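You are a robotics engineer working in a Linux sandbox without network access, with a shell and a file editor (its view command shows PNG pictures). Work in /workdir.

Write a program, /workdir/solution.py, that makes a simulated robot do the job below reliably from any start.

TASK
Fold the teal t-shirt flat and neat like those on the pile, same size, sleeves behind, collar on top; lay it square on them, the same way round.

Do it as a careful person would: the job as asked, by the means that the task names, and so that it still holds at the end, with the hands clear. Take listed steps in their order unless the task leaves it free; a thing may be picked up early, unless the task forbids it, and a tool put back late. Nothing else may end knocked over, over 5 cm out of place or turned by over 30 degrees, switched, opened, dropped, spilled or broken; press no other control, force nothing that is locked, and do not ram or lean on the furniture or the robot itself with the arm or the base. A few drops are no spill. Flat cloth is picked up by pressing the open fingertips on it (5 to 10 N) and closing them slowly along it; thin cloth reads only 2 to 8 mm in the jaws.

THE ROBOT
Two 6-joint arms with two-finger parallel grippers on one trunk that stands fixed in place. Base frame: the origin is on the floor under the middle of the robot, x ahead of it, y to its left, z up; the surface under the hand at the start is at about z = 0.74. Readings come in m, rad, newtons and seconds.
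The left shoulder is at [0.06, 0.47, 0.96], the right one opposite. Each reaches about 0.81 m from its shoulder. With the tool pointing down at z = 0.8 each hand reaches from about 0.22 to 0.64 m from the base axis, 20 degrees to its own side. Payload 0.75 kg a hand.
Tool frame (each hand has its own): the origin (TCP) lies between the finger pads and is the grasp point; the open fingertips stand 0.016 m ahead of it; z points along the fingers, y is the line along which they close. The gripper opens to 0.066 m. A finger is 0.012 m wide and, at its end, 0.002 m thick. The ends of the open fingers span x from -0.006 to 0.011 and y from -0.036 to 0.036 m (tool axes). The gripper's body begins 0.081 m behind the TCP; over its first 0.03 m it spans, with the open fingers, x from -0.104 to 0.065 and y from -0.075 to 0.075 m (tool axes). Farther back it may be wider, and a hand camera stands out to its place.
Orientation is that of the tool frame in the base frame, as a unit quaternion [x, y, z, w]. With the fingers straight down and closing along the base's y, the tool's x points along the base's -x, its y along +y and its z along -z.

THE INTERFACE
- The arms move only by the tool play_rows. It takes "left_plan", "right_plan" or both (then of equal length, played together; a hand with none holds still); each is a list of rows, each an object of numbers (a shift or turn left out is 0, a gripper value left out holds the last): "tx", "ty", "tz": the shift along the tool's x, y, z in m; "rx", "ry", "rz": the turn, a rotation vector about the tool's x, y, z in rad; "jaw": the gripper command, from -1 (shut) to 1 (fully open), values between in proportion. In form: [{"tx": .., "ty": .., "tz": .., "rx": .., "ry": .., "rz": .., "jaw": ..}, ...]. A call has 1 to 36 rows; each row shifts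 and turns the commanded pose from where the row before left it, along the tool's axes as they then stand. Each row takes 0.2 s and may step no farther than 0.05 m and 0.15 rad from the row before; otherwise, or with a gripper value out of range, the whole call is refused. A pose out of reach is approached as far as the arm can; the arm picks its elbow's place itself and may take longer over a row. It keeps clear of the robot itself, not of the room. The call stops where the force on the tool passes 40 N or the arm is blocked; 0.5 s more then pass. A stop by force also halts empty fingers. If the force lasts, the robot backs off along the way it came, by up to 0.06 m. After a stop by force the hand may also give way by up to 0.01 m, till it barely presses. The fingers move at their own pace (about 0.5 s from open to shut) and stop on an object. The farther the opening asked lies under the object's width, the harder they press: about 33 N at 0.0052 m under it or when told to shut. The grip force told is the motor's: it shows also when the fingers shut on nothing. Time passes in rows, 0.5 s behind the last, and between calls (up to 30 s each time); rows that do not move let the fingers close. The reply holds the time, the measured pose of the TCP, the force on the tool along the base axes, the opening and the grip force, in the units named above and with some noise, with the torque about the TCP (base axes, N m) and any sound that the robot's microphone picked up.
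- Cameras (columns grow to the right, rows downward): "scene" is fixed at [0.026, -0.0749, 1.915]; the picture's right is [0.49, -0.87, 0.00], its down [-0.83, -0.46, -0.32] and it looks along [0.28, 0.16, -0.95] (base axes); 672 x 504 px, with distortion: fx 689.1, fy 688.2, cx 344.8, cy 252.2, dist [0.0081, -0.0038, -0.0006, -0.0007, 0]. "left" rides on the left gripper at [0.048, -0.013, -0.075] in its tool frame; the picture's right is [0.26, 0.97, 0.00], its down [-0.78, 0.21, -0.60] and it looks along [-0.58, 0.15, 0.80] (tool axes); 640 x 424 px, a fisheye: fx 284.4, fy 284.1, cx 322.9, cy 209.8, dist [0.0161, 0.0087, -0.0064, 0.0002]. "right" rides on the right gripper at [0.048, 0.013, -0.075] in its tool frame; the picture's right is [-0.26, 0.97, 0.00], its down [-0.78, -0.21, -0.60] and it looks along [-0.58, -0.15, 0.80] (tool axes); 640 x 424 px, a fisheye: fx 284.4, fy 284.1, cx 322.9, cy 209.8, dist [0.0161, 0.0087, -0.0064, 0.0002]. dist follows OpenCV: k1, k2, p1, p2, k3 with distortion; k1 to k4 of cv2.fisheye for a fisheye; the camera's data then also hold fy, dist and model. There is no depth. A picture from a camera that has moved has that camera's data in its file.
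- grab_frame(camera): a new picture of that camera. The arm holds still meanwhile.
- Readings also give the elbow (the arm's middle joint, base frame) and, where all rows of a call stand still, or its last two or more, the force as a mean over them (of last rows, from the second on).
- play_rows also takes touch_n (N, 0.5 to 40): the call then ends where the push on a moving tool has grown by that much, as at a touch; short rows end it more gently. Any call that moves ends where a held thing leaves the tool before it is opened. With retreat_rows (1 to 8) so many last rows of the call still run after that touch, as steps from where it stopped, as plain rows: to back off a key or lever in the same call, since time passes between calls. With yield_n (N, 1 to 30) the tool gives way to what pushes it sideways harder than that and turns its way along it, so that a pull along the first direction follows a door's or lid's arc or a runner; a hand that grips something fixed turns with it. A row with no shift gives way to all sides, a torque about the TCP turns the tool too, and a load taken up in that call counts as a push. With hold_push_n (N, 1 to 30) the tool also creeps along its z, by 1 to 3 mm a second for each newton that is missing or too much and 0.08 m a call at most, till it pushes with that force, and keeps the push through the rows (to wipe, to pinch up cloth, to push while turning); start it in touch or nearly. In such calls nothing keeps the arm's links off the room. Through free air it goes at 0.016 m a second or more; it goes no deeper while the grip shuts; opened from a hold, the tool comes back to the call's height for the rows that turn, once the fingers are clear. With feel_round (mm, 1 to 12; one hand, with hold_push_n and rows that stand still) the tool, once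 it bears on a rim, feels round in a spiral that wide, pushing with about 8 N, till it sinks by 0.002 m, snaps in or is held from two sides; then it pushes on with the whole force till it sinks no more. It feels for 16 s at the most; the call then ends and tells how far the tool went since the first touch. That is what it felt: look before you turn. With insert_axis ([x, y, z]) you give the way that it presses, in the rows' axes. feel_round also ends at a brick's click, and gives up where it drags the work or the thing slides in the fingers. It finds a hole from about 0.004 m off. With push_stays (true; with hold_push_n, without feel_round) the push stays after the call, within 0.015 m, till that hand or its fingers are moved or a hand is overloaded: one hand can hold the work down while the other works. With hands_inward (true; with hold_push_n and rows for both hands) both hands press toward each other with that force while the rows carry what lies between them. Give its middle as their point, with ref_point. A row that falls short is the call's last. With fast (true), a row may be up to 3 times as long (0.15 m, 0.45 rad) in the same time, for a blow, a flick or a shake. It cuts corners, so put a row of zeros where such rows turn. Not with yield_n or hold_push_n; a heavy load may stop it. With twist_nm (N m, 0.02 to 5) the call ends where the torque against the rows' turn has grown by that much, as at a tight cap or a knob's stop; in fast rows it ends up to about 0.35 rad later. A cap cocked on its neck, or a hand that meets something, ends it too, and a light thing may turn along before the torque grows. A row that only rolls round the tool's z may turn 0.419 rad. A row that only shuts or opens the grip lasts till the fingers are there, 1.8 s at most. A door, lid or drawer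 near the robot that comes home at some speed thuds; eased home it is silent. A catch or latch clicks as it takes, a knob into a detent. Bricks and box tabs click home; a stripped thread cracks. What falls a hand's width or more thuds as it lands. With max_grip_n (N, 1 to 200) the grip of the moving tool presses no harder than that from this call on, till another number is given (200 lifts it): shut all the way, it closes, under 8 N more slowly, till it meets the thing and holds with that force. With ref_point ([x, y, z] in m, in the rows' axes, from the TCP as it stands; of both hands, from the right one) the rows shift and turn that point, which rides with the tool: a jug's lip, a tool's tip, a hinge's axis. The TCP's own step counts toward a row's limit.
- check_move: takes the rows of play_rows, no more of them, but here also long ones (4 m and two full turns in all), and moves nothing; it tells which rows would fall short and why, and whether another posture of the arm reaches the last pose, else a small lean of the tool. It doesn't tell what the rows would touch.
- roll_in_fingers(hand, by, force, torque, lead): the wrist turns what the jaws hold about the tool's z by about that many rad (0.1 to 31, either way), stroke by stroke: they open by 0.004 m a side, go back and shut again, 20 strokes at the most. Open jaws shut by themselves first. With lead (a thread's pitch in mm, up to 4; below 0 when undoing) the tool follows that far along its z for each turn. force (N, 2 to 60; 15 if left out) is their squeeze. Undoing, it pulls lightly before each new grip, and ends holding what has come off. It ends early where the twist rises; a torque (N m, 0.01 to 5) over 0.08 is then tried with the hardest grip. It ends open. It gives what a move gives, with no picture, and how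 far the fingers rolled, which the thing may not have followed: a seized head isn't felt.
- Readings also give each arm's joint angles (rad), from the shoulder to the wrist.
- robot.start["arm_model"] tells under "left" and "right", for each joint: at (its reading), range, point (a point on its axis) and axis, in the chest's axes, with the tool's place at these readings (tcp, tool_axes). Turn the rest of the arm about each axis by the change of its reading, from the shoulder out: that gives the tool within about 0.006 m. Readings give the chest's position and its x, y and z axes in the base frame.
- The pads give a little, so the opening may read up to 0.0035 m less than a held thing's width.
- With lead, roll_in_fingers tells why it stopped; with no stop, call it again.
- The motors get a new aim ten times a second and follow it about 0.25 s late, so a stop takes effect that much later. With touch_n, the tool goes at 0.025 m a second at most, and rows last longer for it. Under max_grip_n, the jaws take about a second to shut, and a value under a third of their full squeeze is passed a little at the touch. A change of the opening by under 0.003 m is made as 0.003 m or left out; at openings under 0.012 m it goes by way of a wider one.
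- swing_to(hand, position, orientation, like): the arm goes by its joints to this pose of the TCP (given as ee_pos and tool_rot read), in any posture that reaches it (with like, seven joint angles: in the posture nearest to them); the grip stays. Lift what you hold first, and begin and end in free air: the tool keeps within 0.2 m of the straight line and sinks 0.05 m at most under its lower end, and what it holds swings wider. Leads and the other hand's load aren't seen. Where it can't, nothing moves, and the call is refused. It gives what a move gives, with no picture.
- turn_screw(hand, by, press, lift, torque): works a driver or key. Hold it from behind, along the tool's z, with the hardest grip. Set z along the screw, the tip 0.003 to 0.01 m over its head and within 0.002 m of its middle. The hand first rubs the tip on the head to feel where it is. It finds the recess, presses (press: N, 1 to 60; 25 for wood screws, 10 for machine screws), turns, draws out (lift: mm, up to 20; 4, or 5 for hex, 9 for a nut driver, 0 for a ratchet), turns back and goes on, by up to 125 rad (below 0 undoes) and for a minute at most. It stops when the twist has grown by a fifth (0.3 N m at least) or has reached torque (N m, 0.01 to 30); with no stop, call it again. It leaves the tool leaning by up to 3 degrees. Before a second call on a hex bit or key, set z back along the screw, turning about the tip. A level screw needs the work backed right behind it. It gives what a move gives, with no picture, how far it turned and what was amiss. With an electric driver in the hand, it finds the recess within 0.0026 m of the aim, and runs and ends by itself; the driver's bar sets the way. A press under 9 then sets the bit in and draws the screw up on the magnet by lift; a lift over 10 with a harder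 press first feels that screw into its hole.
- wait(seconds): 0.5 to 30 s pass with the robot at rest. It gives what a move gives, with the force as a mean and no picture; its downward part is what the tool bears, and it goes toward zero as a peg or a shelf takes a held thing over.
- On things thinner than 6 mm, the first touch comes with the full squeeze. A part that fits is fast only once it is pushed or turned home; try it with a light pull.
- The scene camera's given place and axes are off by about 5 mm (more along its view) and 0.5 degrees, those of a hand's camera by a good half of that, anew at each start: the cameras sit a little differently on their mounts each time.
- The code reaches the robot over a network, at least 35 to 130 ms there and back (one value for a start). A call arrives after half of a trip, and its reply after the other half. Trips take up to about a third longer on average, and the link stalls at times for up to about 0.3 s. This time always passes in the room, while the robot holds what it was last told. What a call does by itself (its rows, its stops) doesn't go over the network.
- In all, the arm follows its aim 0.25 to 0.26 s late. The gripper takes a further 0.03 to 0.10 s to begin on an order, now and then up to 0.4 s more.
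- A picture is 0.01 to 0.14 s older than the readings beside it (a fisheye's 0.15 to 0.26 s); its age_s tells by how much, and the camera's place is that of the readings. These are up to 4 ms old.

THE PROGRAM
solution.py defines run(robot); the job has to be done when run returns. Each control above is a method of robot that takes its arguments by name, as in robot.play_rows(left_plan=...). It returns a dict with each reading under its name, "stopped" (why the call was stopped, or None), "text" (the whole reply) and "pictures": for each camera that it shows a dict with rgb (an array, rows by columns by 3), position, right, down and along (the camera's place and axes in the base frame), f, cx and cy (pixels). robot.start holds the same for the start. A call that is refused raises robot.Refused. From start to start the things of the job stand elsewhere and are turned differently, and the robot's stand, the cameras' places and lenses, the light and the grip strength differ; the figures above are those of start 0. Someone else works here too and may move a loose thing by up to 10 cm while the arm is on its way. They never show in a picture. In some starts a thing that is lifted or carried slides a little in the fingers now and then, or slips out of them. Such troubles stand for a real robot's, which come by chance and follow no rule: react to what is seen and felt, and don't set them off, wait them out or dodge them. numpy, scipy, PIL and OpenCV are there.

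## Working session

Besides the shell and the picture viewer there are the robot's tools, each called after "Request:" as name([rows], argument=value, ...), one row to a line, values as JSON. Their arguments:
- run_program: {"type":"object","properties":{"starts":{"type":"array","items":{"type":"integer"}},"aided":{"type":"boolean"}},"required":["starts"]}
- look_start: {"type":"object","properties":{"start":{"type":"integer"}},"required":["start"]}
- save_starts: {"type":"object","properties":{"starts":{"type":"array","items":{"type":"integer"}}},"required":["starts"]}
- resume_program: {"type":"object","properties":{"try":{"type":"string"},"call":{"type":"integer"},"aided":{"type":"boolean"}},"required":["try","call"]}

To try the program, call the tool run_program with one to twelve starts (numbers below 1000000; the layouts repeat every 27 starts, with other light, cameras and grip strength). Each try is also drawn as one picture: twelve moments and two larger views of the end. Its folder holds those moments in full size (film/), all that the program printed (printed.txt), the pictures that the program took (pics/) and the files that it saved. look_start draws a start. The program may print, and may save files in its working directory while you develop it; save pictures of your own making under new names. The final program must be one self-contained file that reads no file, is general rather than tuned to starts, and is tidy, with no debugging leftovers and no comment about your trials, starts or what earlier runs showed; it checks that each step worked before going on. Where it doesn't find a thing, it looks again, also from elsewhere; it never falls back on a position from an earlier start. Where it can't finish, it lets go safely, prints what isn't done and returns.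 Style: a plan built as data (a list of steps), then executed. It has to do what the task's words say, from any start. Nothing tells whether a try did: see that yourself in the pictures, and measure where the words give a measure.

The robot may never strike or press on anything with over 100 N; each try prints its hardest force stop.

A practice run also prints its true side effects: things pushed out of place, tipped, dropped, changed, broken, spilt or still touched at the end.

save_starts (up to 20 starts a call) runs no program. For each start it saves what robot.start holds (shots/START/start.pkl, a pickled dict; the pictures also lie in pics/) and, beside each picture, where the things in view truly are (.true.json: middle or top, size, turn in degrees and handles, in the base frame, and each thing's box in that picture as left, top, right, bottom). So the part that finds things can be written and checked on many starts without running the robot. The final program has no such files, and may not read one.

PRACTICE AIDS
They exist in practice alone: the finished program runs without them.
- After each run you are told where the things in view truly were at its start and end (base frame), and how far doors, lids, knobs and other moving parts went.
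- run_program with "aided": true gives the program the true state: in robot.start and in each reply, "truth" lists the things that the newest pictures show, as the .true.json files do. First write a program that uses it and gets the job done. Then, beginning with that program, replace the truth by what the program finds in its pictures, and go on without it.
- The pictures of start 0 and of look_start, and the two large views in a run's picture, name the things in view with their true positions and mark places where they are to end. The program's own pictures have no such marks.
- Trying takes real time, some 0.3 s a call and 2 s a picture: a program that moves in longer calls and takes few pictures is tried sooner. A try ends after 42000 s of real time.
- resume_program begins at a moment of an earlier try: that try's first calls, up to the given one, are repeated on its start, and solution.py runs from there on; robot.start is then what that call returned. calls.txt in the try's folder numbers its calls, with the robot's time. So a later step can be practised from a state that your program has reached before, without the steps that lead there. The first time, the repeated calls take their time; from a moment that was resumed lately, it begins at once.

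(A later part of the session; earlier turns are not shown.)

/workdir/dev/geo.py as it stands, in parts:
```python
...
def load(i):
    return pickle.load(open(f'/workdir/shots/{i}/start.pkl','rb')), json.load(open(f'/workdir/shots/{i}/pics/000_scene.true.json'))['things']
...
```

```bash
cd /workdir/dev; cat job.py
```

```text
# ---------------------------------------------------------------- the job

FOLD_WIDTHS = (0.074, 0.080)   # from the shirt's middle line to the fold of a side, at the hem and the shoulder
HEM_X = 0.305                  # the hem lies here while the sides are folded
CUFF_GRIP, CORNER_GRIP = (0.2605, 0.197), (0.016, 0.1185)
# Looks at the open shirt that calibrate the arms: place on the shirt, height, heading, tilt.
SURVEY = ([((0.12, 0.06), 0.24, 0, 0), ((0.24, 0.08), 0.22, -80, 0)],
          [((0.26, 0.16), 0.10, 0, 0), ((0.33, 0.05), 0.10, -35, 30), ((0.27, 0.15), 0.12, -130, 0),
           ((0.06, 0.10), 0.12, -90, 0), ((0.02, -0.09), 0.09, -60, 25), ((0.2, 0.15), 0.14, 40, 0)])


class Job:
    """What is known of the shirt and the pile, and the steps that work on them."""

    def __init__(self, robot):
        self.rig = Rig(robot)
        self.shirt = None       # its numbers, as shirt_shape takes them
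        self.pile = None        # frame of the pile's top shirt
        self.carrier = None     # the hand on the pile's side
        self.views = []         # the pictures in which the shirt was last measured

    @property
    def frame(self):
        return Frame(*self.shirt[:3])

    # ---- seeing

    def off_pile(self, points):
        return outside_by(self.pile.to_base(FOLDED), points)[0]

    def clearance(self, outline):
        return min(self.off_pile(outline).min(), outside_by(outline, self.pile.to_base(FOLDED))[0].min())

    def shirt_edges(self, views):
        """Points on the table where these pictures show an edge of cloth that is not the pile's."""
        flat, high = edge_points(views), edge_points(views, base=PILE_EDGE)
        u, v = self.frame.to_own(flat).T
        doubled = (u < 0.33) & (np.where(v > 0, *(self.shirt[WIDTHS[h]][0] for h in HANDS)) < 0.2)
        points = np.where(doubled[:, None], edge_points(views, 0.022 if self.shirt[BEGIN] > 0 else 0.012), flat)
        return points[(np.minimum(self.off_pile(flat), self.off_pile(high)) > 0.015) & (np.hypot(u - 0.18, v) < 0.42)]

    def shift_at(self, spot, points, radius, leeway):
        """How far the outline around a spot lies from its measured place, and how many points say so."""
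        outline = shirt_shape(self.shirt) - spot
        shift, met = fit_shape(lambda n: Frame(*(spot + n[:2]), n[2]).to_base(outline), np.zeros(3),
                               (leeway, leeway, 0.03), points[np.linalg.norm(points - spot, axis=1) < radius], radius / 4)
        return shift[:2], met.sum()

    def measure(self, expected):
        """Look at the shirt from both sides and from above, and fit the shape it is expected to have."""
        tag('look')  # DEV
        self.shirt = np.array(expected, float)
        middle = self.frame.to_base((max(0.2, (expected[BEGIN] + 0.35) / 2), 0))
        self.views = [self.rig.view_from(h, middle + (0, SIDE[h] * 0.07), 0.22, -SIDE[h] * 80 * DEG) for h in HANDS]
        self.rig.park()
        self.views.append(self.rig.look("scene"))
        points = self.shirt_edges(self.views)
        shifts = [(0, 0), (0.07, 0), (-0.07, 0), (0, 0.07), (0, -0.07)]
        self.shirt, met = fit_shirt([expected + np.r_[s, np.zeros(6)] for s in shifts], points)
        say('found', show(self.frame), (self.shirt[3:] * 1000).round(0), met.sum(), len(points))  # DEV
        if met.sum() < 50:
            raise Trouble("the shirt does not have the shape it should have")

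    def find_pile(self, near):
        for heading in (70, -70, 0):
            self.pile_views = [self.rig.view_from(self.carrier, near, 0.22, a * DEG) for a in (0, heading)]
            pile = fit_folded(self.pile_views, near, TABLE + PILE_HEIGHT)
            if pile is not None:
                self.pile = pile
                say('pile', show(pile))  # DEV
                return
        raise Trouble("the pile was not found")

    def survey(self):
        rig = self.rig
        tag('survey')  # DEV
        rig.park()
        guesses = [np.r_[x, y, a, UNFOLDED] for x in (0.22, 0.32) for y in (-0.12, 0, 0.12) for a in (-0.2, 0.2)]
        views = [rig.look("scene")]
        shirt, met = fit_shirt(guesses, edge_points(views))
        if met.sum() < 60:
            views += [rig.view_from(h, (0.42, SIDE[h] * 0.1), 0.24, 0.0) for h in HANDS]
            shirt, met = fit_shirt(guesses, edge_points(views))
        if met.sum() < 60:
            raise Trouble("the open shirt was not found")
        frame = Frame(*shirt[:3])
        for stage in SURVEY:
            for hand in HANDS:
                views += [rig.view_from(hand, frame.to_base((u, SIDE[hand] * v)), height,
                                        SIDE[hand] * heading * DEG, tilt * DEG)
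                          for (u, v), height, heading, tilt in stage]
            rig.park()
            frame, miss = calibrate(rig, views, frame)
        self.shirt, around = np.r_[frame.numbers(), UNFOLDED], [rig.look(c) for c in ("scene", *HANDS)]
        moved = fit_shirt([self.shirt], edge_points(around[:1]))[0] - self.shirt
        say('calibrated', show(frame), miss, moved[:3])  # DEV
        if miss > 0.0015 or np.linalg.norm(moved[:2]) > 0.005:
            raise Trouble("the pictures of the shirt do not agree")
        self.views, near = views, other_cloth(around, self.shirt)
        if near is None:
            around += [rig.view_from(h, (0.55, SIDE[h] * 0.45), 0.24, 0.0) for h in HANDS]
            near = other_cloth(around, self.shirt)
        if near is None:
            raise Trouble("the pile was not found")
        self.carrier = "left" if near[1] > 0 else "right"
        tag('pile')  # DEV
        self.find_pile(near)
        rig.park()

    # ---- touching

    def go(self, goals, speed=0.15):
        if not self.rig.move(goals, speed):
            raise Trouble("a move was cut short")

    def hover(self, goals):
        """Bring the hands over their goals and see that the shirt still lies where it was measured."""
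        tag('over')  # DEV
        self.go({h: changed(drawn_back(p, 0.085), opening=FULL_OPENING) for h, p in goals.items()})
        points = self.shirt_edges([self.rig.look(h) for h in goals])
        shift, met = self.shift_at(np.mean([p[XY] for p in goals.values()], 0), points, 0.25, 0.03)
        still = np.sum(np.abs(outside_by(shirt_shape(self.shirt), points)[0]) < 0.008)
        say('hover', still, met, len(points), (shift * 1000).round(1))  # DEV
        if still < max(12, 0.7 * met):
            raise Trouble("the shirt is not where it was")
        return points

    def press(self, goals, force):
        rig = self.rig
        self.go({h: drawn_back(p, 0.018 + 3 * p[Z]) for h, p in goals.items()})
        tag('down')  # DEV
        self.go({h: [p, changed(p, push=force)] for h, p in goals.items()}, 0.03)
        self.go({h: changed(rig.at[h], height=min(rig.at[h][Z], rig.measured(h)[Z])) for h in goals}, 0.03)

    def pinch(self, grips, force=6.0, thickness=0.002, tilt=0.0, roll=3 * DEG):
        """Take edges of the shirt: one fingertip presses on it and the other slides in from the table.
        Each grip is: the place on the shirt, the way out over the edge, the hand's heading, its opening."""
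        rig, frame = self.rig, self.frame

        def hand_pose(hand, inner):
            _, out, heading, opening = grips[hand]
            out, heading = unit(frame.heading + out), frame.heading + heading
            p = pose(inner + out * opening / 2, thickness, heading, unit(heading) * tilt - out * roll, opening)
            return rig.leaned(hand, p, heading if len(grips) > 1 else None, 0.015)

        inner = {h: frame.to_base(grip[0]) for h, grip in grips.items()}
        points = self.hover({h: hand_pose(h, inner[h]) for h in grips})
        for hand, spot in inner.items():
            inner[hand] = spot + self.shift_at(spot, points, 0.06, 0.003)[0]
            say('aim', hand, (frame.axes @ (inner[hand] - spot) * 1000).round(1))  # DEV
        self.press({h: hand_pose(h, inner[h]) for h in grips}, force)
        peek(self, 'down', grips)  # DEV
        tag('close')  # DEV
        paths = {}
        for hand, (_, out, _, opening) in grips.items():
            wide = rig.at[hand]
            shut = changed(wide, xy=inner[hand] + unit(frame.heading + out) * 0.002, opening=0,
                           height=wide[Z] - np.sin(roll) * opening / 2)
            paths[hand] = [wide + (shut - wide) * f for f in np.linspace(0, 1 - 0.013 / opening, 5)[1:]] + [shut] * 3
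        rig.play(paths)
        peek(self, 'close', grips)  # DEV
        self.check_grips(grips)
        return inner

    def check_grips(self, hands):
        for hand in hands:
            if self.rig.width(hand) < 0.0006:
                raise Trouble(f"the {hand} hand has no cloth")

    def release(self, ways, opening):
        """Open the hands and stroke the edges that they held down flat, each by its own shift."""
        rig, paths = self.rig, {}
        tag('open')  # DEV
        for hand, way in ways.items():
            held = rig.at[hand]
            opened = changed(held, xy=held[XY] + way / np.linalg.norm(way) * 0.01, opening=opening)
            stroked = changed(opened, xy=opened[XY] + way, height=held[Z] + 0.004)
            paths[hand] = [rig.leaned(hand, p, spare=0.01) for p in (opened, opened, stroked)]
        rig.move(paths, 0.05)
        self.withdraw(ways)

    def withdraw(self, hands):
        tag('up')  # DEV
        paths = {}
        for hand in hands:
            p = changed(self.rig.at[hand], push=0)
            paths[hand] = [self.rig.leaned(hand, drawn_back(changed(p, height=p[Z] + up), back), spare=0.01)
                           for back, up in ((0.03, 0.01), (0.1, 0.02))]
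        self.rig.move(paths)

    def let_go(self):
        """Put down whatever the hands hold, and take them away."""
        rig = self.rig
        low = [h for h in HANDS if rig.at[h][OPENING] < 0.01 or rig.at[h][Z] < 0.08]
        if low:
            rig.move({h: changed(rig.at[h], push=0, height=min(rig.at[h][Z], self.floor(rig.at[h][XY], 0.02, 0.1)))
                      for h in low}, 0.08)
            rig.move({h: changed(rig.at[h], opening=max(0.03, rig.at[h][OPENING])) for h in low})
            self.withdraw(low)
        rig.park()

    def floor(self, xy, height, margin, over_pile=PILE_HEIGHT + 0.018):
        """A height for the fingertips, raised where the pile is within the margin."""
        near = np.clip(1 - (self.off_pile(xy)[0] - margin) / 0.03, 0, 1) if self.pile else 1.0
        return max(height, near * over_pile)

    # ---- the steps

    def slide(self):
        """Press on the open shirt with both hands and slide it to where its sides can be taken."""
        rig, away = self.rig, -SIDE[self.carrier]
        for _ in range(3):
            frame = self.frame
            offsets = np.arange(max(0.0, min(away * frame.origin[1], 0.09)), 0.16, 0.005)
            clear = [y for y in offsets if self.clearance(Frame(HEM_X, away * y, 0).to_base(SHIRT)) > 0.036]
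            goal = Frame(HEM_X, away * (clear or [0.16])[0], 0)
            if (np.all(np.abs(goal.numbers() - frame.numbers()) < (0.014, 0.016, 4 * DEG))
                    and (not clear or self.clearance(frame.to_base(SHIRT)) > 0.022)):
                return

            def on_shirt(hand, share, lean=0.0):
                now = frame.toward(goal, share)
                heading = now.heading - SIDE[hand] * 35 * DEG
                return pose(now.to_base((0.2, SIDE[hand] * (0.095 + 0.003 * share))), 0.002,
                            heading, unit(heading) * lean)

            lean = {h: max(np.linalg.norm(rig.leaned(h, p, p[HEADING], 0.025)[LEAN])
                           for p in (on_shirt(h, f) for f in (0, 0.5, 1))) for h in HANDS}
            goals = {h: on_shirt(h, 0, lean[h]) for h in HANDS}
            self.hover(goals)
            self.press(goals, 6.0)
            tag('slide')  # DEV
            self.go({h: [changed(on_shirt(h, f, lean[h]), height=rig.at[h][Z], push=6.0)
                         for f in (0.25, 0.5, 0.75, 1)] for h in HANDS}, 0.07)
            self.withdraw(HANDS)
            self.measure(np.r_[goal.numbers(), UNFOLDED])
        raise Trouble("the shirt does not slide into place")

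    def folding_place(self, side):
        """Where the shirt has to lie for the hands to reach through the fold of a side, clear of the pile."""
        sign = SIDE[side]
        body = SHIRT[[0, 1, -2, -1]]
        places = [Frame(HEM_X + 0.008 * t, sign * (0.035 - 0.047 * t), sign * 4 * DEG * t) for t in np.linspace(0, 1, 6)]
        return next((f for f in places if side != self.carrier or self.clearance(f.to_base(body)) > 0.012), places[-1])

    def fold_side(self, next_to_pile, k=0.8, end=0.012, wipe=0.016, allowance=0.012):
        """Take a cuff and the hem's corner, and fold that side over the shirt's back."""
        rig = self.rig
        side = self.carrier if next_to_pile else OTHER[self.carrier]
        sign, cuff, corner = SIDE[side], side, OTHER[side]
        spots = {cuff: np.multiply(CUFF_GRIP, (1, sign)), corner: np.multiply(CORNER_GRIP, (1, sign))}
        headings = {cuff: -sign * 2 * DEG, corner: sign * 45 * DEG}
        openings = {cuff: 0.03, corner: 0.034}
        frame, goal = self.frame, self.folding_place(side)
        say('goal', show(goal))  # DEV
        self.pinch({h: (spots[h], headings[h] + sign * np.pi / 2, headings[h], openings[h]) for h in HANDS})

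        def over_pile(hand, p):
            height = self.floor(p[XY], p[Z], 0.05, 0.085) if hand == cuff else self.floor(p[XY], p[Z], 0.012)
            return changed(p, xy=p[XY] - sign * goal.axes[1] * 0.25 * (height - p[Z]), height=height)

        tag('drag')  # DEV
        self.go({h: [rig.leaned(h, over_pile(h, changed(rig.at[h], xy=now.to_base(spots[h]), height=0.014, push=0,
                                                        heading=now.heading + headings[h])), spare=0.015)
                     for now in (frame.toward(goal, f) for f in np.linspace(0, 1, 7))] for h in HANDS}, 0.08)
        self.check_grips(HANDS)
        self.shirt[:3] = goal.numbers()
        points = self.shirt_edges([rig.look(c) for c in ("scene", *HANDS)])
        points = points[sign * goal.to_own(points)[:, 1] < 0.04]
        self.shirt[:3], met = fit_shape(lambda n: shirt_shape(np.r_[n, self.shirt[3:]]), goal.numbers(),
                                        (0.01, 0.01, 0.05), points, 0.02)
        now = self.frame
        say('dragged', show(now), met.sum(), len(points))  # DEV
        probe(self, 'drag')  # DEV

        paths = {h: [] for h in HANDS}
        for hand in HANDS:
            start, (u, v) = rig.at[hand], np.abs(spots[hand])
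            hinge = np.interp(u, (0, 0.335), FOLD_WIDTHS) + allowance / 2
            for share in np.arange(1, 13) / 12:
                angle = np.pi * share
                p = changed(start, height=(k if hand == corner else 0.8) * (v - hinge) * np.sin(angle) + 0.012 + (end - 0.012) * share,
                            lean=start[LEAN] * (1 - share), xy=now.to_base((u, sign * (hinge + (v - hinge) * np.cos(angle)))))
                if hand == corner:
                    p[HEADING] -= sign * 70 * DEG * share
                    p[LEAN] += unit(now.heading + sign * 70 * DEG) * 35 * DEG * share
                paths[hand].append(rig.leaned(hand, over_pile(hand, p) if share < 0.5 else p, spare=0.015))
        tag('arc')  # DEV
        self.go(paths, 0.12)
        self.check_grips(HANDS)
        probe(self, 'arc')  # DEV
        self.release({cuff: -sign * now.axes[1] * 0.03, corner: -sign * now.axes[1] * wipe}, 0.022)
        probe(self, 'open')  # DEV
        expected = self.shirt.copy()
        expected[WIDTHS[side]] = FOLD_WIDTHS
        self.measure(expected)

    def fold_in_half(self, inset=0.014, opening=0.028, hem_end=0.33, wipe=0.025, roll=3):
        """Take the hem with both hands and lay it on the shoulders."""
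        rig, frame, top = self.rig, self.frame, 0.16
        spots = {h: (inset, SIDE[h] * max(0.046, self.shirt[WIDTHS[h]][0] - 0.024)) for h in HANDS}
        self.pinch({h: (spots[h], np.pi, SIDE[h] * np.pi / 2, opening) for h in HANDS}, 7.0, 0.003, -16 * DEG, roll * DEG)
        tag('lift')  # DEV
        self.go({h: [changed(rig.at[h], push=0, height=0.015),
                     changed(rig.at[h], push=0, xy=frame.to_base((0.29 - frame.origin[0], spots[h][1])), height=top)]
                 for h in HANDS}, 0.1)
        self.check_grips(HANDS)
        self.shirt[:2] = frame.to_base((0.19 - frame.origin[0], 0))
        points = self.shirt_edges([rig.look(c) for c in ("scene", *HANDS)])
        u, v = self.frame.to_own(points).T
        points = points[(u > 0.23) & (np.abs(v) < 0.14)]
        self.shirt[:3], met = fit_shape(lambda n: shirt_shape(np.r_[n, self.shirt[3:]]), self.shirt[:3],
                                        (0.05, 0.005, 0.01), points)
        now = self.frame
        say('lifted', show(now), met.sum(), len(points))  # DEV
        probe(self, 'lift')  # DEV
        widening = {h: np.diff(self.shirt[WIDTHS[h]])[0] for h in HANDS}
        paths = {}
        for hand in HANDS:
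            start = rig.at[hand]
            end = now.to_base((hem_end - inset, spots[hand][1] + (widening["left"] - widening["right"]) / 2))
            paths[hand] = [rig.leaned(hand, changed(start, xy=start[XY] + (end - start[XY]) * np.sin(angle),
                                                    height=0.025 + (top - 0.025) * np.cos(angle) ** 1.3), spare=0.015)
                           for angle in np.linspace(0, 89.9, 9)[1:] * DEG]
        tag('lay')  # DEV
        self.go(paths, 0.12)
        self.check_grips(HANDS)
        probe(self, 'arc')  # DEV
        self.release({h: now.axes[0] * wipe for h in HANDS}, 0.026)
        probe(self, 'open')  # DEV
        self.measure(np.r_[self.shirt[:BEGIN], 0.18])

    def width_at(self, u):
        return {h: np.interp(u, (0, 0.335), self.shirt[WIDTHS[h]]) for h in HANDS}

    def turn_over(self, inset=0.018, drag=0.03, wipe=0.015):
        """Take the fold with both hands and turn the shirt over, so that its front lies up."""
        rig, frame, fold = self.rig, self.frame, self.shirt[BEGIN]
        width, hanging = self.width_at(fold), 0.352 - fold - inset
        middle, apart = (width["left"] - width["right"]) / 2, max(0.046, (width["left"] + width["right"]) / 2 - 0.026)
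        self.pinch({h: ((fold + inset, middle + SIDE[h] * apart), np.pi, SIDE[h] * np.pi / 2, inset + 0.018)
                    for h in HANDS}, 8.0, 0.004, -16 * DEG, 6 * DEG)
        taken = Frame(*frame.to_base((fold + inset, middle)), frame.heading)
        laid = Frame(0.455, SIDE[self.carrier] * 0.04, 0)

        def held(place, u, height):
            return {h: rig.leaned(h, pose(place.to_base((u, SIDE[h] * apart)), height, place.heading + SIDE[h] * np.pi / 2,
                                          -SIDE[h] * place.axes[1] * 16 * DEG, 0), spare=0.015) for h in HANDS}

        way = [held(taken, 0, 0.02), held(taken, 0.02, 0.1), held(taken, 0, hanging + 0.03)]
        tag('lift')  # DEV
        self.go({h: [p[h] for p in way] for h in HANDS}, 0.1)
        self.check_grips(HANDS)
        peek(self, 'hang', HANDS)  # DEV
        way = [held(laid, -hanging - drag, hanging + 0.02)] + [
            held(laid, (hanging + drag) * (np.sin(a) - 1), 0.018 + (hanging - 0.015) * np.cos(a) ** 1.2)
            for a in np.linspace(0, 89.9, 9) * DEG]
        tag('lay')  # DEV
        self.go({h: [p[h] for p in way] for h in HANDS}, 0.1)
        self.check_grips(HANDS)
        self.release({h: laid.axes[0] * wipe for h in HANDS}, 0.026)
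        self.measure(np.r_[laid.to_base((fold + inset, -middle)), np.pi, self.shirt[WIDTHS["right"]],
                           self.shirt[WIDTHS["left"]], fold])
        probe(self, 'over')  # DEV

    def lay_on_pile(self, inset=0.02, roll=0, most_lean=35, wipe=0.02, beyond=0.03, low=0.012, first=1, relook=True):
        """Take the folded shirt by its fold, turn it round in the air and lay it on the pile."""
        rig, hand = self.rig, self.carrier
        tag('pile')  # DEV
        if relook:
            self.find_pile(self.pile.origin)
        frame, pile, fold = self.frame, self.pile, self.shirt[BEGIN]
        width = self.width_at(fold)
        spot, length = (fold + inset, (width["left"] - width["right"]) / 2), 0.352 - fold
        hanging, high = length - inset, 0.225
        turn_at = np.array([0.40, SIDE[hand] * 0.12])

        def laying(heading, lean):
            def at(u, height, share):
                p = pose(pile.to_base((u, 0)), height, heading, pile.axes[0] * lean * share, 0)
                return rig.leaned(hand, p, pile.heading)
            far, end = length / 2 + beyond - 0.008, inset - length / 2 + 0.005
            return [at(far, high, 0)] + [
                at(far + (end - far) * np.sin(a), PILE_HEIGHT + low + (hanging - 0.005) * np.cos(a) ** 1.2, a / (np.pi / 2))
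                for a in np.linspace(0, 89.9, 9) * DEG]

        def carrying(grip, lean):
            first, last = frame.heading - np.pi - grip, pile.heading + grip
            return [pose(turn_at, high, first, opening=0), pose(turn_at, high, last, opening=0)] + laying(last, lean)

        def feasible(grip, lean):
            path = carrying(grip, lean)
            after = changed(path[-1], xy=path[-1][XY] - pile.axes[0] * (wipe + 0.015))
            return rig.can_reach(hand, [path[0], (path[0] + path[1]) / 2] + path[1:] + [after])

        rig.move({hand: pose(turn_at, high, 0.0)})
        ways = [(g * np.pi / 2, lean * DEG) for lean in range(most_lean, -1, -7) for g in (-first * SIDE[hand], first * SIDE[hand])]
        grip, lean = next((way for way in ways if feasible(*way)), (None, None))
        say('way', grip, lean)  # DEV
        if grip is None:
            raise Trouble("the pile is out of reach")
        self.pinch({hand: (spot, np.pi, -np.pi - grip, inset + 0.02)}, 8.0, 0.004, roll=roll * DEG)
        path = carrying(grip, lean)
        watch(self, 0)  # DEV
        tag('lift')  # DEV
        held = changed(rig.at[hand], push=0)
        self.go({hand: [changed(held, height=0.02)] + [
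            rig.leaned(hand, changed(held, xy=held[XY] + frame.axes[0] * u, height=height, lean=(0, 0)), spare=0.015)
            for u, height in ((0.02, 0.08), (0.07, 0.16))] + path[:1]}, 0.1)
        peek(self, 'hang', HANDS)  # DEV
        self.check_grips([hand])
        tag('turn')  # DEV
        self.go({hand: path[1:3]}, 0.15)
        watch(self, 1)  # DEV
        peek(self, 'hang', HANDS)  # DEV
        self.check_grips([hand])
        tag('lay')  # DEV
        self.go({hand: path[3:7]}, 0.08)
        peek(self, 'lay', HANDS)  # DEV
        self.go({hand: path[7:]}, 0.08)
        peek(self, 'lay', HANDS)  # DEV
        self.release({hand: -pile.axes[0] * wipe}, 0.026)
        peek(self, 'laid', ['left'])  # DEV
        tag('end')  # DEV
        views = [rig.view_from(hand, pile.origin, 0.24, pile.heading + a * DEG) for a in (0, -70, 70)]
        laid = fit_folded(views, pile.origin, TABLE + PILE_HEIGHT + 0.025)
        say('laid', laid and (pile.to_own(laid.origin), np.degrees(laid.heading - pile.heading)))  # DEV
        rig.park()
```

```bash
cd /workdir/dev; for f in e13.py e15.py e16.py e17.py endv.py vm.py; do echo "#### $f"; cat $f; done; cat tv.sh ../runs/tv.sh 2>/dev/null; ls ../runs | tail -50 | tr '\n' ' '; cat ../shots/0/pics/*scene.true.json | head -120 | tr -d '\n '
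```

```text
#### e13.py

def run(robot):
    st=which(robot); job=Job(robot)
    A=dict(); B=dict(k=1.1,end=0.016,wipe=0.001); C=dict(k=1.1,wipe=0.008); D=dict(k=1.1,end=0.02,wipe=0.012)
    fl,kw={0:(A,dict(inset=0.015)),1:(B,dict(inset=0.02)),3:(C,dict(inset=0.025)),14:(D,dict(inset=0.015)),
           18:(A,dict(inset=0.02)),26:(B,dict(inset=0.025)),9:(C,dict(inset=0.015)),21:(D,dict(inset=0.02,first=-1)),
           4:(A,dict(inset=0.025,first=-1)),7:(B,dict(inset=0.015,first=-1)),12:(C,dict(inset=0.02)),22:(D,dict(inset=0.025))}[st]
    execute(job,[('survey',Job.survey,{}),('slide',Job.slide,{}),('flap1',Job.fold_side,dict(next_to_pile=True,**fl)),('flap2',Job.fold_side,dict(next_to_pile=False,**fl)),('half',Job.fold_in_half,{}),('onpile',Job.lay_on_pile,kw)])
#### e15.py

def shove(self, goal):
    rig, hand, frame = self.rig, self.carrier, self.frame
    mid = (self.shirt[BEGIN] + 0.34) / 2
    def on(share):
        now = frame.toward(goal, share)
        return pose(now.to_base((mid, 0)), 0.004, now.heading, (0, 0))
    lean = rig.leaned(hand, on(0), 0.0)[LEAN]
    goals = {hand: changed(on(0), lean=lean)}
    self.hover(goals); self.press(goals, 5.0); tag('shove')
    self.go({hand: [changed(on(f), height=rig.at[hand][Z], push=5.0, lean=lean) for f in (0.25, 0.5, 0.75, 1)]}, 0.07)
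    self.withdraw([hand])
    self.measure(np.r_[goal.numbers(), self.shirt[3:]])

def by_collar(self, inner=0.315, opening=0.042, low=0.014, back=0.01, wipe=0.02):
    rig, hand = self.rig, self.carrier
    frame, pile, fold = self.frame, self.pile, self.shirt[BEGIN]
    width = self.width_at(0.26)
    spot, length = (inner, (width["left"] - width["right"]) / 2), 0.352 - fold
    hanging, high = inner - fold + 0.01, 0.225
    turn_at = np.array([0.40, SIDE[hand] * 0.12])
    def laying(heading):
        def at(u, height):
            return rig.leaned(hand, pose(pile.to_base((u, 0)), height, heading, (0, 0), 0), pile.heading)
        near, end = -length / 2 + 0.008 - back, inner - fold - length / 2
        return [at(near, high)] + [at(near + (end - near) * np.sin(a), PILE_HEIGHT + low + (hanging - 0.005) * np.cos(a) ** 1.2) for a in np.linspace(0, 89.9, 9) * DEG]
    def carrying(grip):
        first, last = frame.heading + grip, pile.heading - grip
        return [pose(turn_at, high, first, opening=0), pose(turn_at, high, last, opening=0)] + laying(last)
    def feasible(grip):
        path = carrying(grip)
        return rig.can_reach(hand, [path[0], (path[0] + path[1]) / 2] + path[1:])
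    rig.move({hand: pose(turn_at, high, 0.0)})
    grip = next((g for g in (-np.pi / 2, np.pi / 2) if feasible(g)), None); say('way', grip)
    self.pinch({hand: (spot, 0.0, grip, opening)}, 8.0, 0.004, roll=2 * DEG)
    path = carrying(grip)
    watch(self, 0); tag('lift')
    held = changed(rig.at[hand], push=0)
    self.go({hand: [changed(held, height=0.02)] + [
        rig.leaned(hand, changed(held, xy=held[XY] - frame.axes[0] * u, height=height, lean=(0, 0)), spare=0.015)
        for u, height in ((0.02, 0.08), (0.07, 0.16))] + path[:1]}, 0.1)
    peek(self, 'hang', HANDS); self.check_grips([hand]); tag('turn')
    self.go({hand: path[1:3]}, 0.15)
    watch(self, 1); peek(self, 'hang', HANDS); self.check_grips([hand]); tag('lay')
    self.go({hand: path[3:7]}, 0.08); peek(self, 'lay', HANDS)
    self.go({hand: path[7:]}, 0.08); peek(self, 'lay', HANDS)
    self.release({hand: pile.axes[0] * wipe}, 0.026); peek(self, 'laid', ['left']); tag('end')
    views = [rig.view_from(hand, pile.origin, 0.24, pile.heading + a * DEG) for a in (0, -70, 70)]
    rig.park()

def run(robot):
    job=load_job(robot); say('pile',show(job.pile))
    execute(job,[('shove',shove,dict(goal=Frame(0.13,-0.035,0))),('onpile',by_collar,{})])
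#### e16.py

def middle_of(self):
    fold = self.shirt[BEGIN]; w = self.width_at(0.26)
    return np.array([(fold + 0.35) / 2, (w["left"] - w["right"]) / 2])

def shove(self, gap=0.05):
    rig, hand, pile = self.rig, self.carrier, self.pile
    mid = middle_of(self); frame = Frame(*self.frame.to_base(mid), self.frame.heading)
    goal = Frame(*pile.to_base((0, 0.08 + gap + mid[0] - self.shirt[BEGIN])), pile.heading + np.pi / 2)
    say('staging', show(goal))
    def on(share):
        now = frame.toward(goal, share)
        return rig.leaned(hand, pose(now.origin, 0.004, now.heading - np.pi / 2), now.heading - np.pi / 2)
    goals = {hand: on(0)}
    self.hover(goals); self.press(goals, 5.0); tag('shove')
    self.go({hand: [changed(on(f), height=rig.at[hand][Z], push=5.0) for f in np.arange(1, 9) / 8]}, 0.07)
    self.withdraw([hand])
    self.measure(np.r_[goal.to_base(-mid), goal.heading, self.shirt[3:]])

def pull_up(self, inset=0.02, high=0.09, low=0.012, wipe=0.02):
    rig, hand, pile, frame = self.rig, self.carrier, self.pile, self.frame
    mid = middle_of(self); fold = self.shirt[BEGIN]
    self.pinch({hand: ((fold + inset, mid[1]), np.pi, -np.pi / 2, inset + 0.018)}, 8.0, 0.004, roll=4 * DEG)
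    held = changed(rig.at[hand], push=0); v0 = pile.to_own(held[XY])[1]; end = fold + inset - mid[0]
    way = [changed(held, height=0.02)] + [rig.leaned(hand, pose(pile.to_base((0, v)), h, pile.heading, opening=0)) for v, h in
          ((v0 - 0.015, 0.06), (0.11, high), (0.07, high), (0.02, high - 0.005), (end + 0.04, 0.075), (end, PILE_HEIGHT + low))]
    tag('watch'); rig.move({'left': rig.leaned('left', pose((0.52, 0.1), 0.10, -120 * DEG, unit(-120 * DEG) * 40 * DEG))})
    for k in ((0, 3), (3, 4), (4, 5), (5, 6), (6, 7)):
        tag('pull'); self.go({hand: way[k[0]:k[1]]}, 0.08); peek(self, 'lay', HANDS)
    self.check_grips([hand])
    self.release({hand: -pile.axes[1] * wipe}, 0.026); tag('mid')
    rig.view_from(hand, pile.origin, 0.24, pile.heading); truth(rig, 'pulled')

def twist(self, force=4.0):
    rig, hand, pile = self.rig, self.carrier, self.pile
    def on(share): return pose(pile.origin, PILE_HEIGHT + 0.004, pile.heading + np.pi / 2 * (1 - share))
    self.go({hand: changed(on(0), height=0.13)}); self.go({hand: changed(on(0), height=0.08)}); tag('down')
    self.go({hand: [on(0), changed(on(0), push=force)]}, 0.03); tag('twist')
    self.go({hand: changed(on(1), push=force)}, 0.07)
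    self.withdraw([hand]); tag('end')
    views = [rig.view_from(hand, pile.origin, 0.24, pile.heading + a * DEG) for a in (0, -70, 70)]
    rig.park()

def run(robot):
    job=load_job(robot); say('pile',show(job.pile))
    execute(job,[('over',Job.turn_over,{}),('shove',shove,{}),('pull',pull_up,{}),('twist',twist,{})])
#### e17.py

def piles(job):
    r=job.rig.robot.grab_frame(camera='right')
    say('PILES',[(t['centre'],t.get('yaw')) for t in r.get('truth',[]) if t['name'].startswith('folded')])

def shove(self, hand, start, goal, height, force=5.0, turn=0.0):
    rig = self.rig
    def on(share):
        now = start.toward(goal, share)
        return rig.leaned(hand, pose(now.origin, height, now.heading + turn), now.heading + turn)
    self.go({hand: changed(on(0), height=height + 0.09)}); self.go({hand: changed(on(0), height=height + 0.035)}); tag('down')
    self.go({hand: [on(0), changed(on(0), push=force)]}, 0.03); tag('shove')
    self.go({hand: [changed(on(f), push=force) for f in np.arange(1, 9) / 8]}, 0.07)
    self.withdraw([hand])

def run(robot):
    job=load_job(robot); say('pile',show(job.pile)); rig=job.rig
    home=job.pile; meet=Frame(0.40,-0.17,-20*DEG)
    shove(job,'right',home,meet,PILE_HEIGHT,4.0,30*DEG); tag('end')
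    rig.view_from('right',meet.origin,0.24,0); piles(job)
    shove(job,'right',meet,home,PILE_HEIGHT,8.0,30*DEG); tag('end')
    rig.view_from('right',home.origin,0.24,0); piles(job)
#### endv.py
"""endv.py run starts: top views of the end in the pile's frame"""
exec(open('/workdir/dev/pl.py').read().replace("open('core","open('/workdir/dev/core").replace("open('rig","open('/workdir/dev/rig").split("if __name__")[0])
ims=[]
for d in sys.argv[2:]:
    l=[x for x in open(d+'/log.txt') if x.startswith('pile (')]
    if not l: continue
    x,y,a=eval(l[-1][5:]); F=Frame(x,y,np.radians(a))
    for f in sorted(glob.glob(d+'/v*_end_right.pkl'))[-3:][:int(sys.argv[1])]:
        im=rect(lv(f),F,0.795,res=0.000667); P=((0.125-FOLDED[:,::-1])/0.000667).astype(np.int32); cv2.polylines(im,[P],True,(0,0,255),1); cv2.putText(im,d.split('/')[-1],(3,14),0,0.5,(0,0,255)); ims.append(im)
while len(ims)%4: ims.append(ims[0]*0)
cv2.imwrite('/workdir/pics/e.png',np.vstack([np.hstack(ims[i:i+4]) for i in range(0,len(ims),4)]))
#### vm.py
"""vm.py COLS [crop=x0,x1,y0,y1] files: montage of saved views; scene views are drawn top-down"""
import sys,pickle,cv2,numpy as np,os
sys.path.insert(0,'/workdir/dev')
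from core import View
cols=int(sys.argv[1]); fs=sys.argv[2:]; crop=(0.17,0.72,-0.3,0.3); z=0.745; W=1500//cols
while '=' in fs[0]:
    k,v=fs.pop(0).split('=')
    if k=='crop': crop=tuple(map(float,v.split(',')))
    if k=='z': z=float(v)
    if k=='w': W=int(v)
ims=[]
for f in fs:
    orth=f.endswith(':o'); f=f[:-2] if orth else f
    raw=f.endswith(':r'); f=f[:-2] if raw else f
    if f.endswith('.png'): im=cv2.imread(f); im=cv2.resize(im,(W,int(im.shape[0]*W/im.shape[1])),interpolation=cv2.INTER_AREA)
    else:
        v=View.__new__(View); v.__dict__=pickle.load(open(f,'rb'))
        if (v.name=='scene' or orth) and not raw:
            res=(crop[3]-crop[2])/W; X,Y=np.meshgrid(np.arange(crop[1],crop[0],-res),crop[3]-np.arange(W)*res,indexing='ij')
            m=v.pixels(np.stack([X,Y,X*0+z],-1)).astype(np.float32); im=cv2.remap(v.rgb[:,:,::-1].copy(),m[...,0],m[...,1],cv2.INTER_CUBIC)
            for k in np.arange(-1,1,0.1):
                r=int((crop[1]-k)/res); c=int((crop[3]-k)/res)
                cv2.line(im,(0,r),(8,r),(0,0,255)); cv2.putText(im,'%.1f'%k,(9,r+4),0,0.35,(0,0,255)); cv2.line(im,(c,im.shape[0]-8),(c,im.shape[0]),(0,0,255)); cv2.putText(im,'%.1f'%k,(c-10,im.shape[0]-10),0,0.35,(0,0,255))
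        else: im=cv2.resize(v.rgb[:,:,::-1],(W,int(v.rgb.shape[0]*W/v.rgb.shape[1])),interpolation=cv2.INTER_AREA)
    im=np.ascontiguousarray(im); cv2.putText(im,os.path.dirname(f).split('/')[-1][4:]+' '+os.path.basename(f)[:-4],(5,14),0,0.45,(0,0,255),1); ims.append(im)
while len(ims)%cols: ims.append(ims[0]*0)
rows=[]
for i in range(0,len(ims),cols):
    h=max(x.shape[0] for x in ims[i:i+cols]); rows.append(np.hstack([np.pad(x,((0,h-x.shape[0]),(0,0),(0,0))) for x in ims[i:i+cols]]))
cv2.imwrite('/workdir/pics/m.png',np.vstack(rows))
cd /workdir/runs; date; d=$(ls -d 0* | tail -1); echo $d; grep -E '^(close|found|PROBE|laid|TROUB|   TRUTH|Trace)' $d/log.txt | cut -c1-200; python3 ../dev/crop.py 5 190,470,90,330 flip $(ls $d/v*_{hang,lay,laid}_left.pkl | sort | tail -5); cp ../pics/m.png ../pics/m1.png;  python3 ../dev/vm.py 5 crop=0.26,0.52,-0.17,0.09 z=0.76 $(ls $d/v*_look_right.pkl | tail -1| sed 's/$/:o/') $(ls $d/v*_{hang,lay}_right.pkl | sort | tail -4 ); python3 ../dev/endv.py 3 $d; python3 -c "
import cv2,numpy as np
cv2.imwrite('../pics/m.png',np.vstack([cv2.imread('../pics/'+f) for f in ('m.png','m1.png','e.png')]))"
010_start10 010_start24 010_start26 011_start26 011_start7 012_start102 012_start156 012_start21 012_start48 013_start48 014_start48 015_start12 015_start14 015_start18 015_start19 015_start2 015_start22 015_start23 015_start24 015_start26 015_start3 015_start7 015_start9 016_start0 016_start1 016_start14 016_start18 016_start21 016_start26 016_start3 016_start9 017_start21 018_start0 018_start1 018_start12 018_start14 018_start18 018_start21 018_start22 018_start26 018_start3 018_start4 018_start7 018_start9 019_start18 020_start18 021_start18 022_start18 023_start18 024_start18 {"time_s":0.0,"things":[{"name":"tealt-shirt","centre":[0.407,0.119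,0.742],"corners":[[0.518,0.316,0.743],[0.241,0.273,0.745],[0.21,0.006,0.742],[0.47,-0.099,0.743]],"top_z":0.749,"own_corners":[[0.21,0.006,0.742],[0.241,0.273,0.745],[0.518,0.316,0.743],[0.47,-0.099,0.743]],"lies_open":1.0,"neck":[0.566,0.1,0.742],"box":[236,143,446,364]},{"name":"foldedtealt-shirt","centre":[0.454,-0.296,0.77],"size":[0.163,0.178,0.02],"yaw":-77.0,"tilt":0,"foot_top_z":[0.76,0.78],"box":[540,266,636,376]},{"name":"foldedtealt-shirt","centre":[0.454,-0.299,0.75],"size":[0.163,0.178,0.02],"yaw":-79.0,"tilt":0,"foot_top_z":[0.738,0.762],"box":[567,316,635,383]}]}
```

View /workdir/start0/pics/000_scene.png

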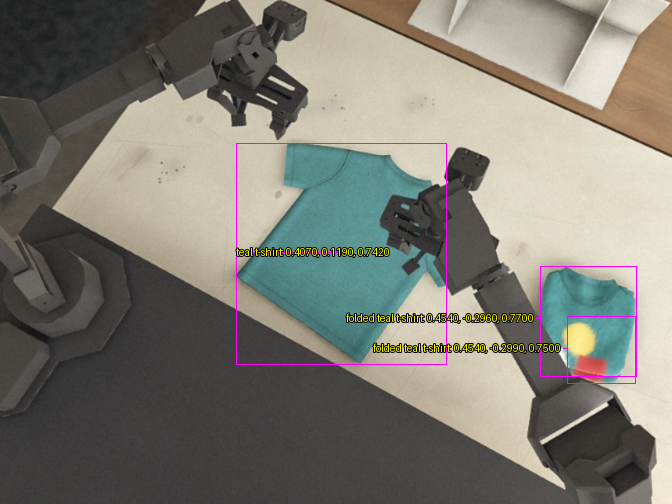

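```bash
cd /workdir/dev; cat lay.py; python3 - <<'E'
import json,glob,pickle,numpy as np
for i in range(27):
    T={}
    for f in glob.glob(f'/workdir/shots/{i}/pics/*.true.json'):
        for t in json.load(open(f))['things']:
            T[(t['name'],round(t['centre'][2],2))]=t
    print(i,[(k[0][:8],t['centre'][:2],t.get('yaw')) for k,t in T.items() if k[0]!='teal t-shirt'])
S=pickle.load(open('/workdir/shots/0/start.pkl','rb'))
print(S['arm_model']['left']['range'],S['arm_model']['right']['range'])
E
grep -h '^pile (' ../runs/*/log.txt | sort -u | awk -F'[(,)]' '{printf "%.2f %.2f %.0f\n",$2,$3,$4}' | sort -u | tr '\n' ';'; cat pl.py; cat ov.py crop.py
```

```text
from geo import *
for i in range(27):
    s,T=load(i); t=[x for x in T if x['name']=='teal t-shirt'][0]; P=[x for x in T if x['name'].startswith('folded')]
    if not P:
        import glob
        for c in ('left','right'):
            P+=[x for x in json.load(open(f'/workdir/shots/{i}/pics/000_{c}.true.json'))['things'] if x['name'].startswith('folded')]
    h,a=shirtpose(t)
    if i==0: print(P, [x['name'] for x in T])
    if P:
        p=max(P,key=lambda x:x['centre'][2]); c=np.array(p['centre'][:2]); yaw=[v for k,v in p.items() if 'yaw' in k or 'turn' in k][0]; hd=np.radians((yaw+90+90)%180-90); u=np.array([np.cos(hd),np.sin(hd)])
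        sh=np.array([0.06,-0.47])
        print(i,h.round(3),round(np.degrees(a)),'pile',c,round(np.degrees(hd)),'near',(c-0.089*u).round(3),'far',(c+0.089*u).round(3),'reach near/far',round(np.linalg.norm(c-0.07*u-sh),3),round(np.linalg.norm(c+0.089*u-sh),3), len(P))
    else: print(i,h.round(3),round(np.degrees(a)),'no pile')
0 [('folded t', [0.454, -0.296], -77.0), ('folded t', [0.454, -0.299], -79.0)]
1 [('folded t', [0.444, -0.388], -122.0), ('folded t', [0.436, -0.393], -124.0)]
2 [('folded t', [0.537, -0.288], -111.0), ('folded t', [0.53, -0.3], -113.0)]
3 [('folded t', [0.387, -0.222], -92.0), ('folded t', [0.384, -0.233], -95.0)]
4 [('folded t', [0.383, -0.227], -98.0), ('folded t', [0.378, -0.242], -100.0)]
5 [('folded t', [0.369, -0.343], -68.0), ('folded t', [0.369, -0.346], -71.0)]
6 [('folded t', [0.392, -0.375], -59.0), ('folded t', [0.393, -0.382], -62.0)]
7 [('folded t', [0.403, -0.478], -57.0), ('folded t', [0.404, -0.487], -60.0)]
8 [('folded t', [0.386, -0.332], -106.0), ('folded t', [0.381, -0.347], -109.0)]
9 []
10 [('folded t', [0.412, -0.413], -101.0), ('folded t', [0.406, -0.428], -104.0)]
11 [('folded t', [0.376, -0.403], -88.0), ('folded t', [0.374, -0.411], -90.0)]
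12 [('folded t', [0.509, -0.287], -121.0), ('folded t', [0.501, -0.292], -124.0)]
13 [('folded t', [0.508, -0.481], -85.0), ('folded t', [0.508, -0.488], -88.0)]
14 [('folded t', [0.507, -0.236], -67.0), ('folded t', [0.507, -0.239], -70.0)]
15 [('folded t', [0.449, -0.253], -98.0), ('folded t', [0.444, -0.268], -101.0)]
16 [('folded t', [0.426, -0.334], -64.0), ('folded t', [0.427, -0.338], -66.0)]
17 [('folded t', [0.451, -0.363], -101.0), ('folded t', [0.446, -0.378], -103.0)]
18 [('folded t', [0.328, -0.321], -83.0), ('folded t', [0.328, -0.326], -86.0)]
19 [('folded t', [0.351, -0.272], -86.0), ('folded t', [0.35, -0.279], -88.0)]
20 [('folded t', [0.366, -0.314], -88.0), ('folded t', [0.363, -0.323], -91.0)]
21 [('folded t', [0.457, -0.418], -117.0), ('folded t', [0.45, -0.426], -119.0)]
22 [('folded t', [0.404, -0.407], -50.0), ('folded t', [0.405, -0.417], -53.0)]
23 [('folded t', [0.351, -0.44], -73.0), ('folded t', [0.351, -0.444], -75.0)]
24 [('folded t', [0.421, -0.265], -81.0), ('folded t', [0.421, -0.269], -84.0)]
25 [('folded t', [0.432, -0.287], -70.0), ('folded t', [0.432, -0.29], -73.0)]
26 [('folded t', [0.34, -0.521], -100.0), ('folded t', [0.335, -0.536], -103.0)]
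[[-3.05433, 3.05433], [-1.81514, 1.22173], [0.0, 0.0], [0.03491, 3.10669], [-3.05433, 3.05433], [-1.8326, 2.19911], [-3.05433, 3.05433]] [[-3.05433, 3.05433], [-1.81514, 1.22173], [0.0, 0.0], [0.03491, 3.10669], [-3.05433, 3.05433], [-1.8326, 2.19911], [-3.05433, 3.05433]]
0.33 -0.32 8;0.33 -0.33 8;0.33 -0.33 9;0.34 -0.53 -10;0.34 -0.53 -9;0.38 -0.23 -6;0.38 -0.23 -7;0.39 -0.22 -0;0.39 -0.22 -1;0.39 -0.22 0;0.40 -0.41 41;0.41 -0.41 41;0.41 -0.48 34;0.44 -0.39 -31;0.44 -0.40 -30;0.44 -0.40 -31;0.45 -0.30 14;0.46 -0.30 15;0.47 -0.41 -24;0.47 -0.42 -25;0.50 -0.25 22;0.51 -0.24 23;0.51 -0.24 24;0.51 -0.25 23;0.51 -0.29 -30;0.51 -0.29 -31;0.60 -0.27 30;import sys,pickle,glob,re
exec(open('core.py').read()); exec(open('rig.py').read())
np.set_printoptions(precision=3,suppress=True,linewidth=200)
def lv(f):
    v=View.__new__(View); v.__dict__=pickle.load(open(f,'rb')); return v
def pile_truth(d):
    l=[x for x in open(d+'/log.txt') if x.startswith('PILE')][0]; T=eval(l[5:]); t=max(T,key=lambda t:t['centre'][2])
    return Frame(*t['centre'][:2],np.radians(t['yaw']+90))
def rect(v,F,z,half=0.125,res=0.001):
    U,V=np.meshgrid(np.arange(half,-half,-res),np.arange(half,-half,-res),indexing='ij')
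    P=F.to_base(np.stack([U,V],-1)); m=v.pixels(np.concatenate([P,U[...,None]*0+z],-1)).astype(np.float32)
    return cv2.remap(v.rgb[:,:,::-1].copy(),m[...,0],m[...,1],cv2.INTER_CUBIC)
if __name__=='__main__':
    rows=[]
    for pair in ((2,3),(7,9),(18,22),(23,26)):
        r=[]
        for s in pair:
            d=f'../runs/015_start{s}'; F=pile_truth(d)
            for f in sorted(glob.glob(d+'/v*_pile_right.pkl')):
                im=rect(lv(f),F,0.772); cv2.rectangle(im,(125-82,125-89),(125+82,125+89),(0,0,255),1); cv2.putText(im,str(s),(3,14),0,0.5,(0,0,255)); r.append(im)
        rows.append(np.hstack(r))
    cv2.imwrite('../pics/m.png',np.vstack(rows))
"""ov.py z snap files...: ortho views with the measured outline and the edge points"""
exec(open('/workdir/dev/pl.py').read().replace("open('core","open('/workdir/dev/core").replace("open('rig","open('/workdir/dev/rig").split("if __name__")[0])
import os
TH=float(sys.argv[1]); z=0.745+TH/2; ims=[]
for f in sys.argv[3:]:
    S=pickle.load(open(os.path.dirname(f)+f'/snap_{sys.argv[2]}.pkl','rb')); n=S['shirt']; O=shirt_shape(n); F=Frame(*((O.max(0)+O.min(0))/2),0); half=max(0.14,np.ptp(O,axis=0).max()/2+0.03); res=2*half/375
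    v=lv(f); im=rect(v,F,z,half,res)[:375,:375].copy(); px=lambda P:((half-F.to_own(P)[:,::-1])/res).astype(np.int32)
    cv2.polylines(im,[px(O)],True,(0,0,255),1)
    for p in px(edge_points([v],TH)): cv2.circle(im,tuple(int(x) for x in p),1,(0,255,255),-1)
    cv2.putText(im,f[4:-4],(3,14),0,0.45,(0,0,255)); ims.append(im)
while len(ims)%4: ims.append(ims[0]*0)
cv2.imwrite('/workdir/pics/m.png',np.vstack([np.hstack(ims[i:i+4]) for i in range(0,len(ims),4)]))
"""crop.py COLS x0,x1,y0,y1 [flip] files: montage of raw crops"""
import sys,pickle,cv2,numpy as np,os
cols=int(sys.argv[1]); x0,x1,y0,y1=map(int,sys.argv[2].split(',')); fs=sys.argv[3:]; flip=fs[0]=='flip'; fs=fs[flip:]; W=1500//cols; ims=[]
for f in fs:
    im=pickle.load(open(f,'rb'))['rgb'][y0:y1,x0:x1,::-1]
    if flip: im=im[::-1,::-1]
    im=cv2.resize(np.ascontiguousarray(im),(W,int(W*(y1-y0)/(x1-x0))),interpolation=cv2.INTER_CUBIC); im=(255*(im/255.)**0.75).astype(np.uint8)
    cv2.putText(im,f[9:-4],(3,12),0,0.4,(0,0,255),1); ims.append(im)
while len(ims)%cols: ims.append(ims[0]*0)
cv2.imwrite('/workdir/pics/m.png',np.vstack([np.hstack(ims[i:i+cols]) for i in range(0,len(ims),cols)]))
```

```bash
cd /workdir/runs; cat 024_start18/log.txt | cut -c1-220; grep -E 'found|PROBE|TRUTH' 023_start18/log.txt | cut -c1-400
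```

```text
pile (0.330,-0.325,7.9)
         t=243/2 r xy=[ 0.329 -0.324] h=131.9 a=[38. -1.  1.] d=[-1.1  1.1  1.9] F=[-3.4, -1.5, 1.3] w=64.8 g=0
         t=244/3 r xy=[ 0.328 -0.32 ] h=77.2 a=[38. -1.  1.] d=[-1.2  4.9  2.2] F=[0.3, 0.2, 1.5] w=64.8 g=0
down     t=247/5 r xy=[ 0.328 -0.319] h=39.5 a=[38. -0.  1.] d=[-1.7  5.2 -0.5] F=[0.9, 1.3, 3.9] w=65.1 g=0
shove    t=250/13 r xy=[ 0.396 -0.169] h=38.1 a=[10. -1.  0.] d=[-4.4  1.1 -1.9] F=[-4.6, -4.4, 2.4] w=65.1 g=0
up       t=252/16 r xy=[ 0.397 -0.167] h=160.8 a=[10. -1.  0.] d=[-2.9  3.4  0.8] F=[0.4, 0.3, -3.2] w=64.8 g=0
end      t=254/17 r xy=[ 0.338 -0.166] h=240.7 a=[ 0. -0.  0.] d=[-2.7  3.7  0.7] F=[2.6, 2.5, -1.3] w=64.8 g=0
end      t=254/17 l xy=[0.319 0.441] h=197.6 a=[-30.  -0.  -1.] d=[-0.7  1.3 -2.4] F=[2.2, -0.1, -0.7] w=65.9 g=0
PILES [([0.367, -0.239, 0.77], -65.0), ([0.367, -0.247, 0.75], -69.0)]
end      t=256/20 r xy=[ 0.398 -0.167] h=130.2 a=[10. -1.  0.] d=[-2.4  2.7  0.2] F=[-5.0, -3.3, 0.7] w=64.8 g=0
end      t=258/21 r xy=[ 0.399 -0.165] h=77.8 a=[10. -0.  0.] d=[-1.4  4.6  2.8] F=[-0.1, 0.9, 2.6] w=64.8 g=0
down     t=260/23 r xy=[ 0.397 -0.169] h=34.5 a=[11. -1. -0.] d=[-3.2  1.  -5.5] F=[0.1, 0.1, 4.0] w=64.8 g=0
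shove    t=264/29 r xy=[ 0.326 -0.319] h=36.9 a=[38. -1.  0.] d=[-3.9  5.3 -3.1] F=[3.8, 3.3, 0.8] w=64.8 g=0
up       t=266/32 r xy=[ 0.327 -0.323] h=157.3 a=[38. -0.  1.] d=[-2.3  1.9 -2.7] F=[-0.3, 0.8, -2.8] w=64.8 g=0
end      t=268/33 r xy=[ 0.271 -0.32 ] h=242.1 a=[ 0. -0.  0.] d=[0.3 4.6 2.1] F=[0.0, 0.0, -3.6] w=64.8 g=0
end      t=268/33 l xy=[0.319 0.441] h=198.1 a=[-30.  -0.  -1.] d=[-0.7  1.3 -1.9] F=[0.8, -0.7, -0.7] w=65.9 g=0
PILES [([0.314, -0.385, 0.77], -60.0), ([0.314, -0.395, 0.75], -64.0)]
found (0.660,-0.033,181.8) [ 61.  79.  71.  86. 172.] 225 300
PROBE over (305,49,6) (291,-77,2) (291,24,5) (285,-41,11) (348,-1,2) top 38
   TRUTH over {'centre': [0.413, -0.037, 0.754], 'top_z': 0.778, 'own_corners': [[0.356, -0.092, 0.746], [0.366, 0.035, 0.742], [0.37, -0.067, 0.745], [0.373, -0.001, 0.751]], 'lies_open': 0.31, 'neck': [0.312, -0.043, 0.742]}
found (0.338,-0.373,99.8) [ 60.  76.  70.  88. 169.] 283 349
   TRUTH shove {'centre': [0.298, -0.13, 0.753], 'top_z': 0.779, 'own_corners': [[0.234, -0.081, 0.745], [0.37, -0.065, 0.747], [0.26, -0.09, 0.745], [0.326, -0.084, 0.752]], 'lies_open': 0.32, 'neck': [0.276, -0.032, 0.742]}
   TRUTH pulled {'centre': [0.322, -0.324, 0.789], 'top_z': 0.818, 'own_corners': [[0.252, -0.283, 0.773], [0.398, -0.245, 0.781], [0.281, -0.283, 0.784], [0.348, -0.274, 0.793]], 'lies_open': 0.29, 'neck': [0.299, -0.252, 0.746]}
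   TRUTH pull {'centre': [0.322, -0.324, 0.789], 'top_z': 0.818, 'own_corners': [[0.252, -0.283, 0.773], [0.398, -0.245, 0.781], [0.281, -0.283, 0.784], [0.348, -0.274, 0.793]], 'lies_open': 0.29, 'neck': [0.299, -0.252, 0.746]}
   TRUTH twist {'centre': [0.322, -0.32, 0.788], 'top_z': 0.817, 'own_corners': [[0.337, -0.243, 0.754], [0.423, -0.37, 0.793], [0.352, -0.268, 0.783], [0.375, -0.332, 0.791]], 'lies_open': 0.3, 'neck': [0.409, -0.271, 0.775]}
```

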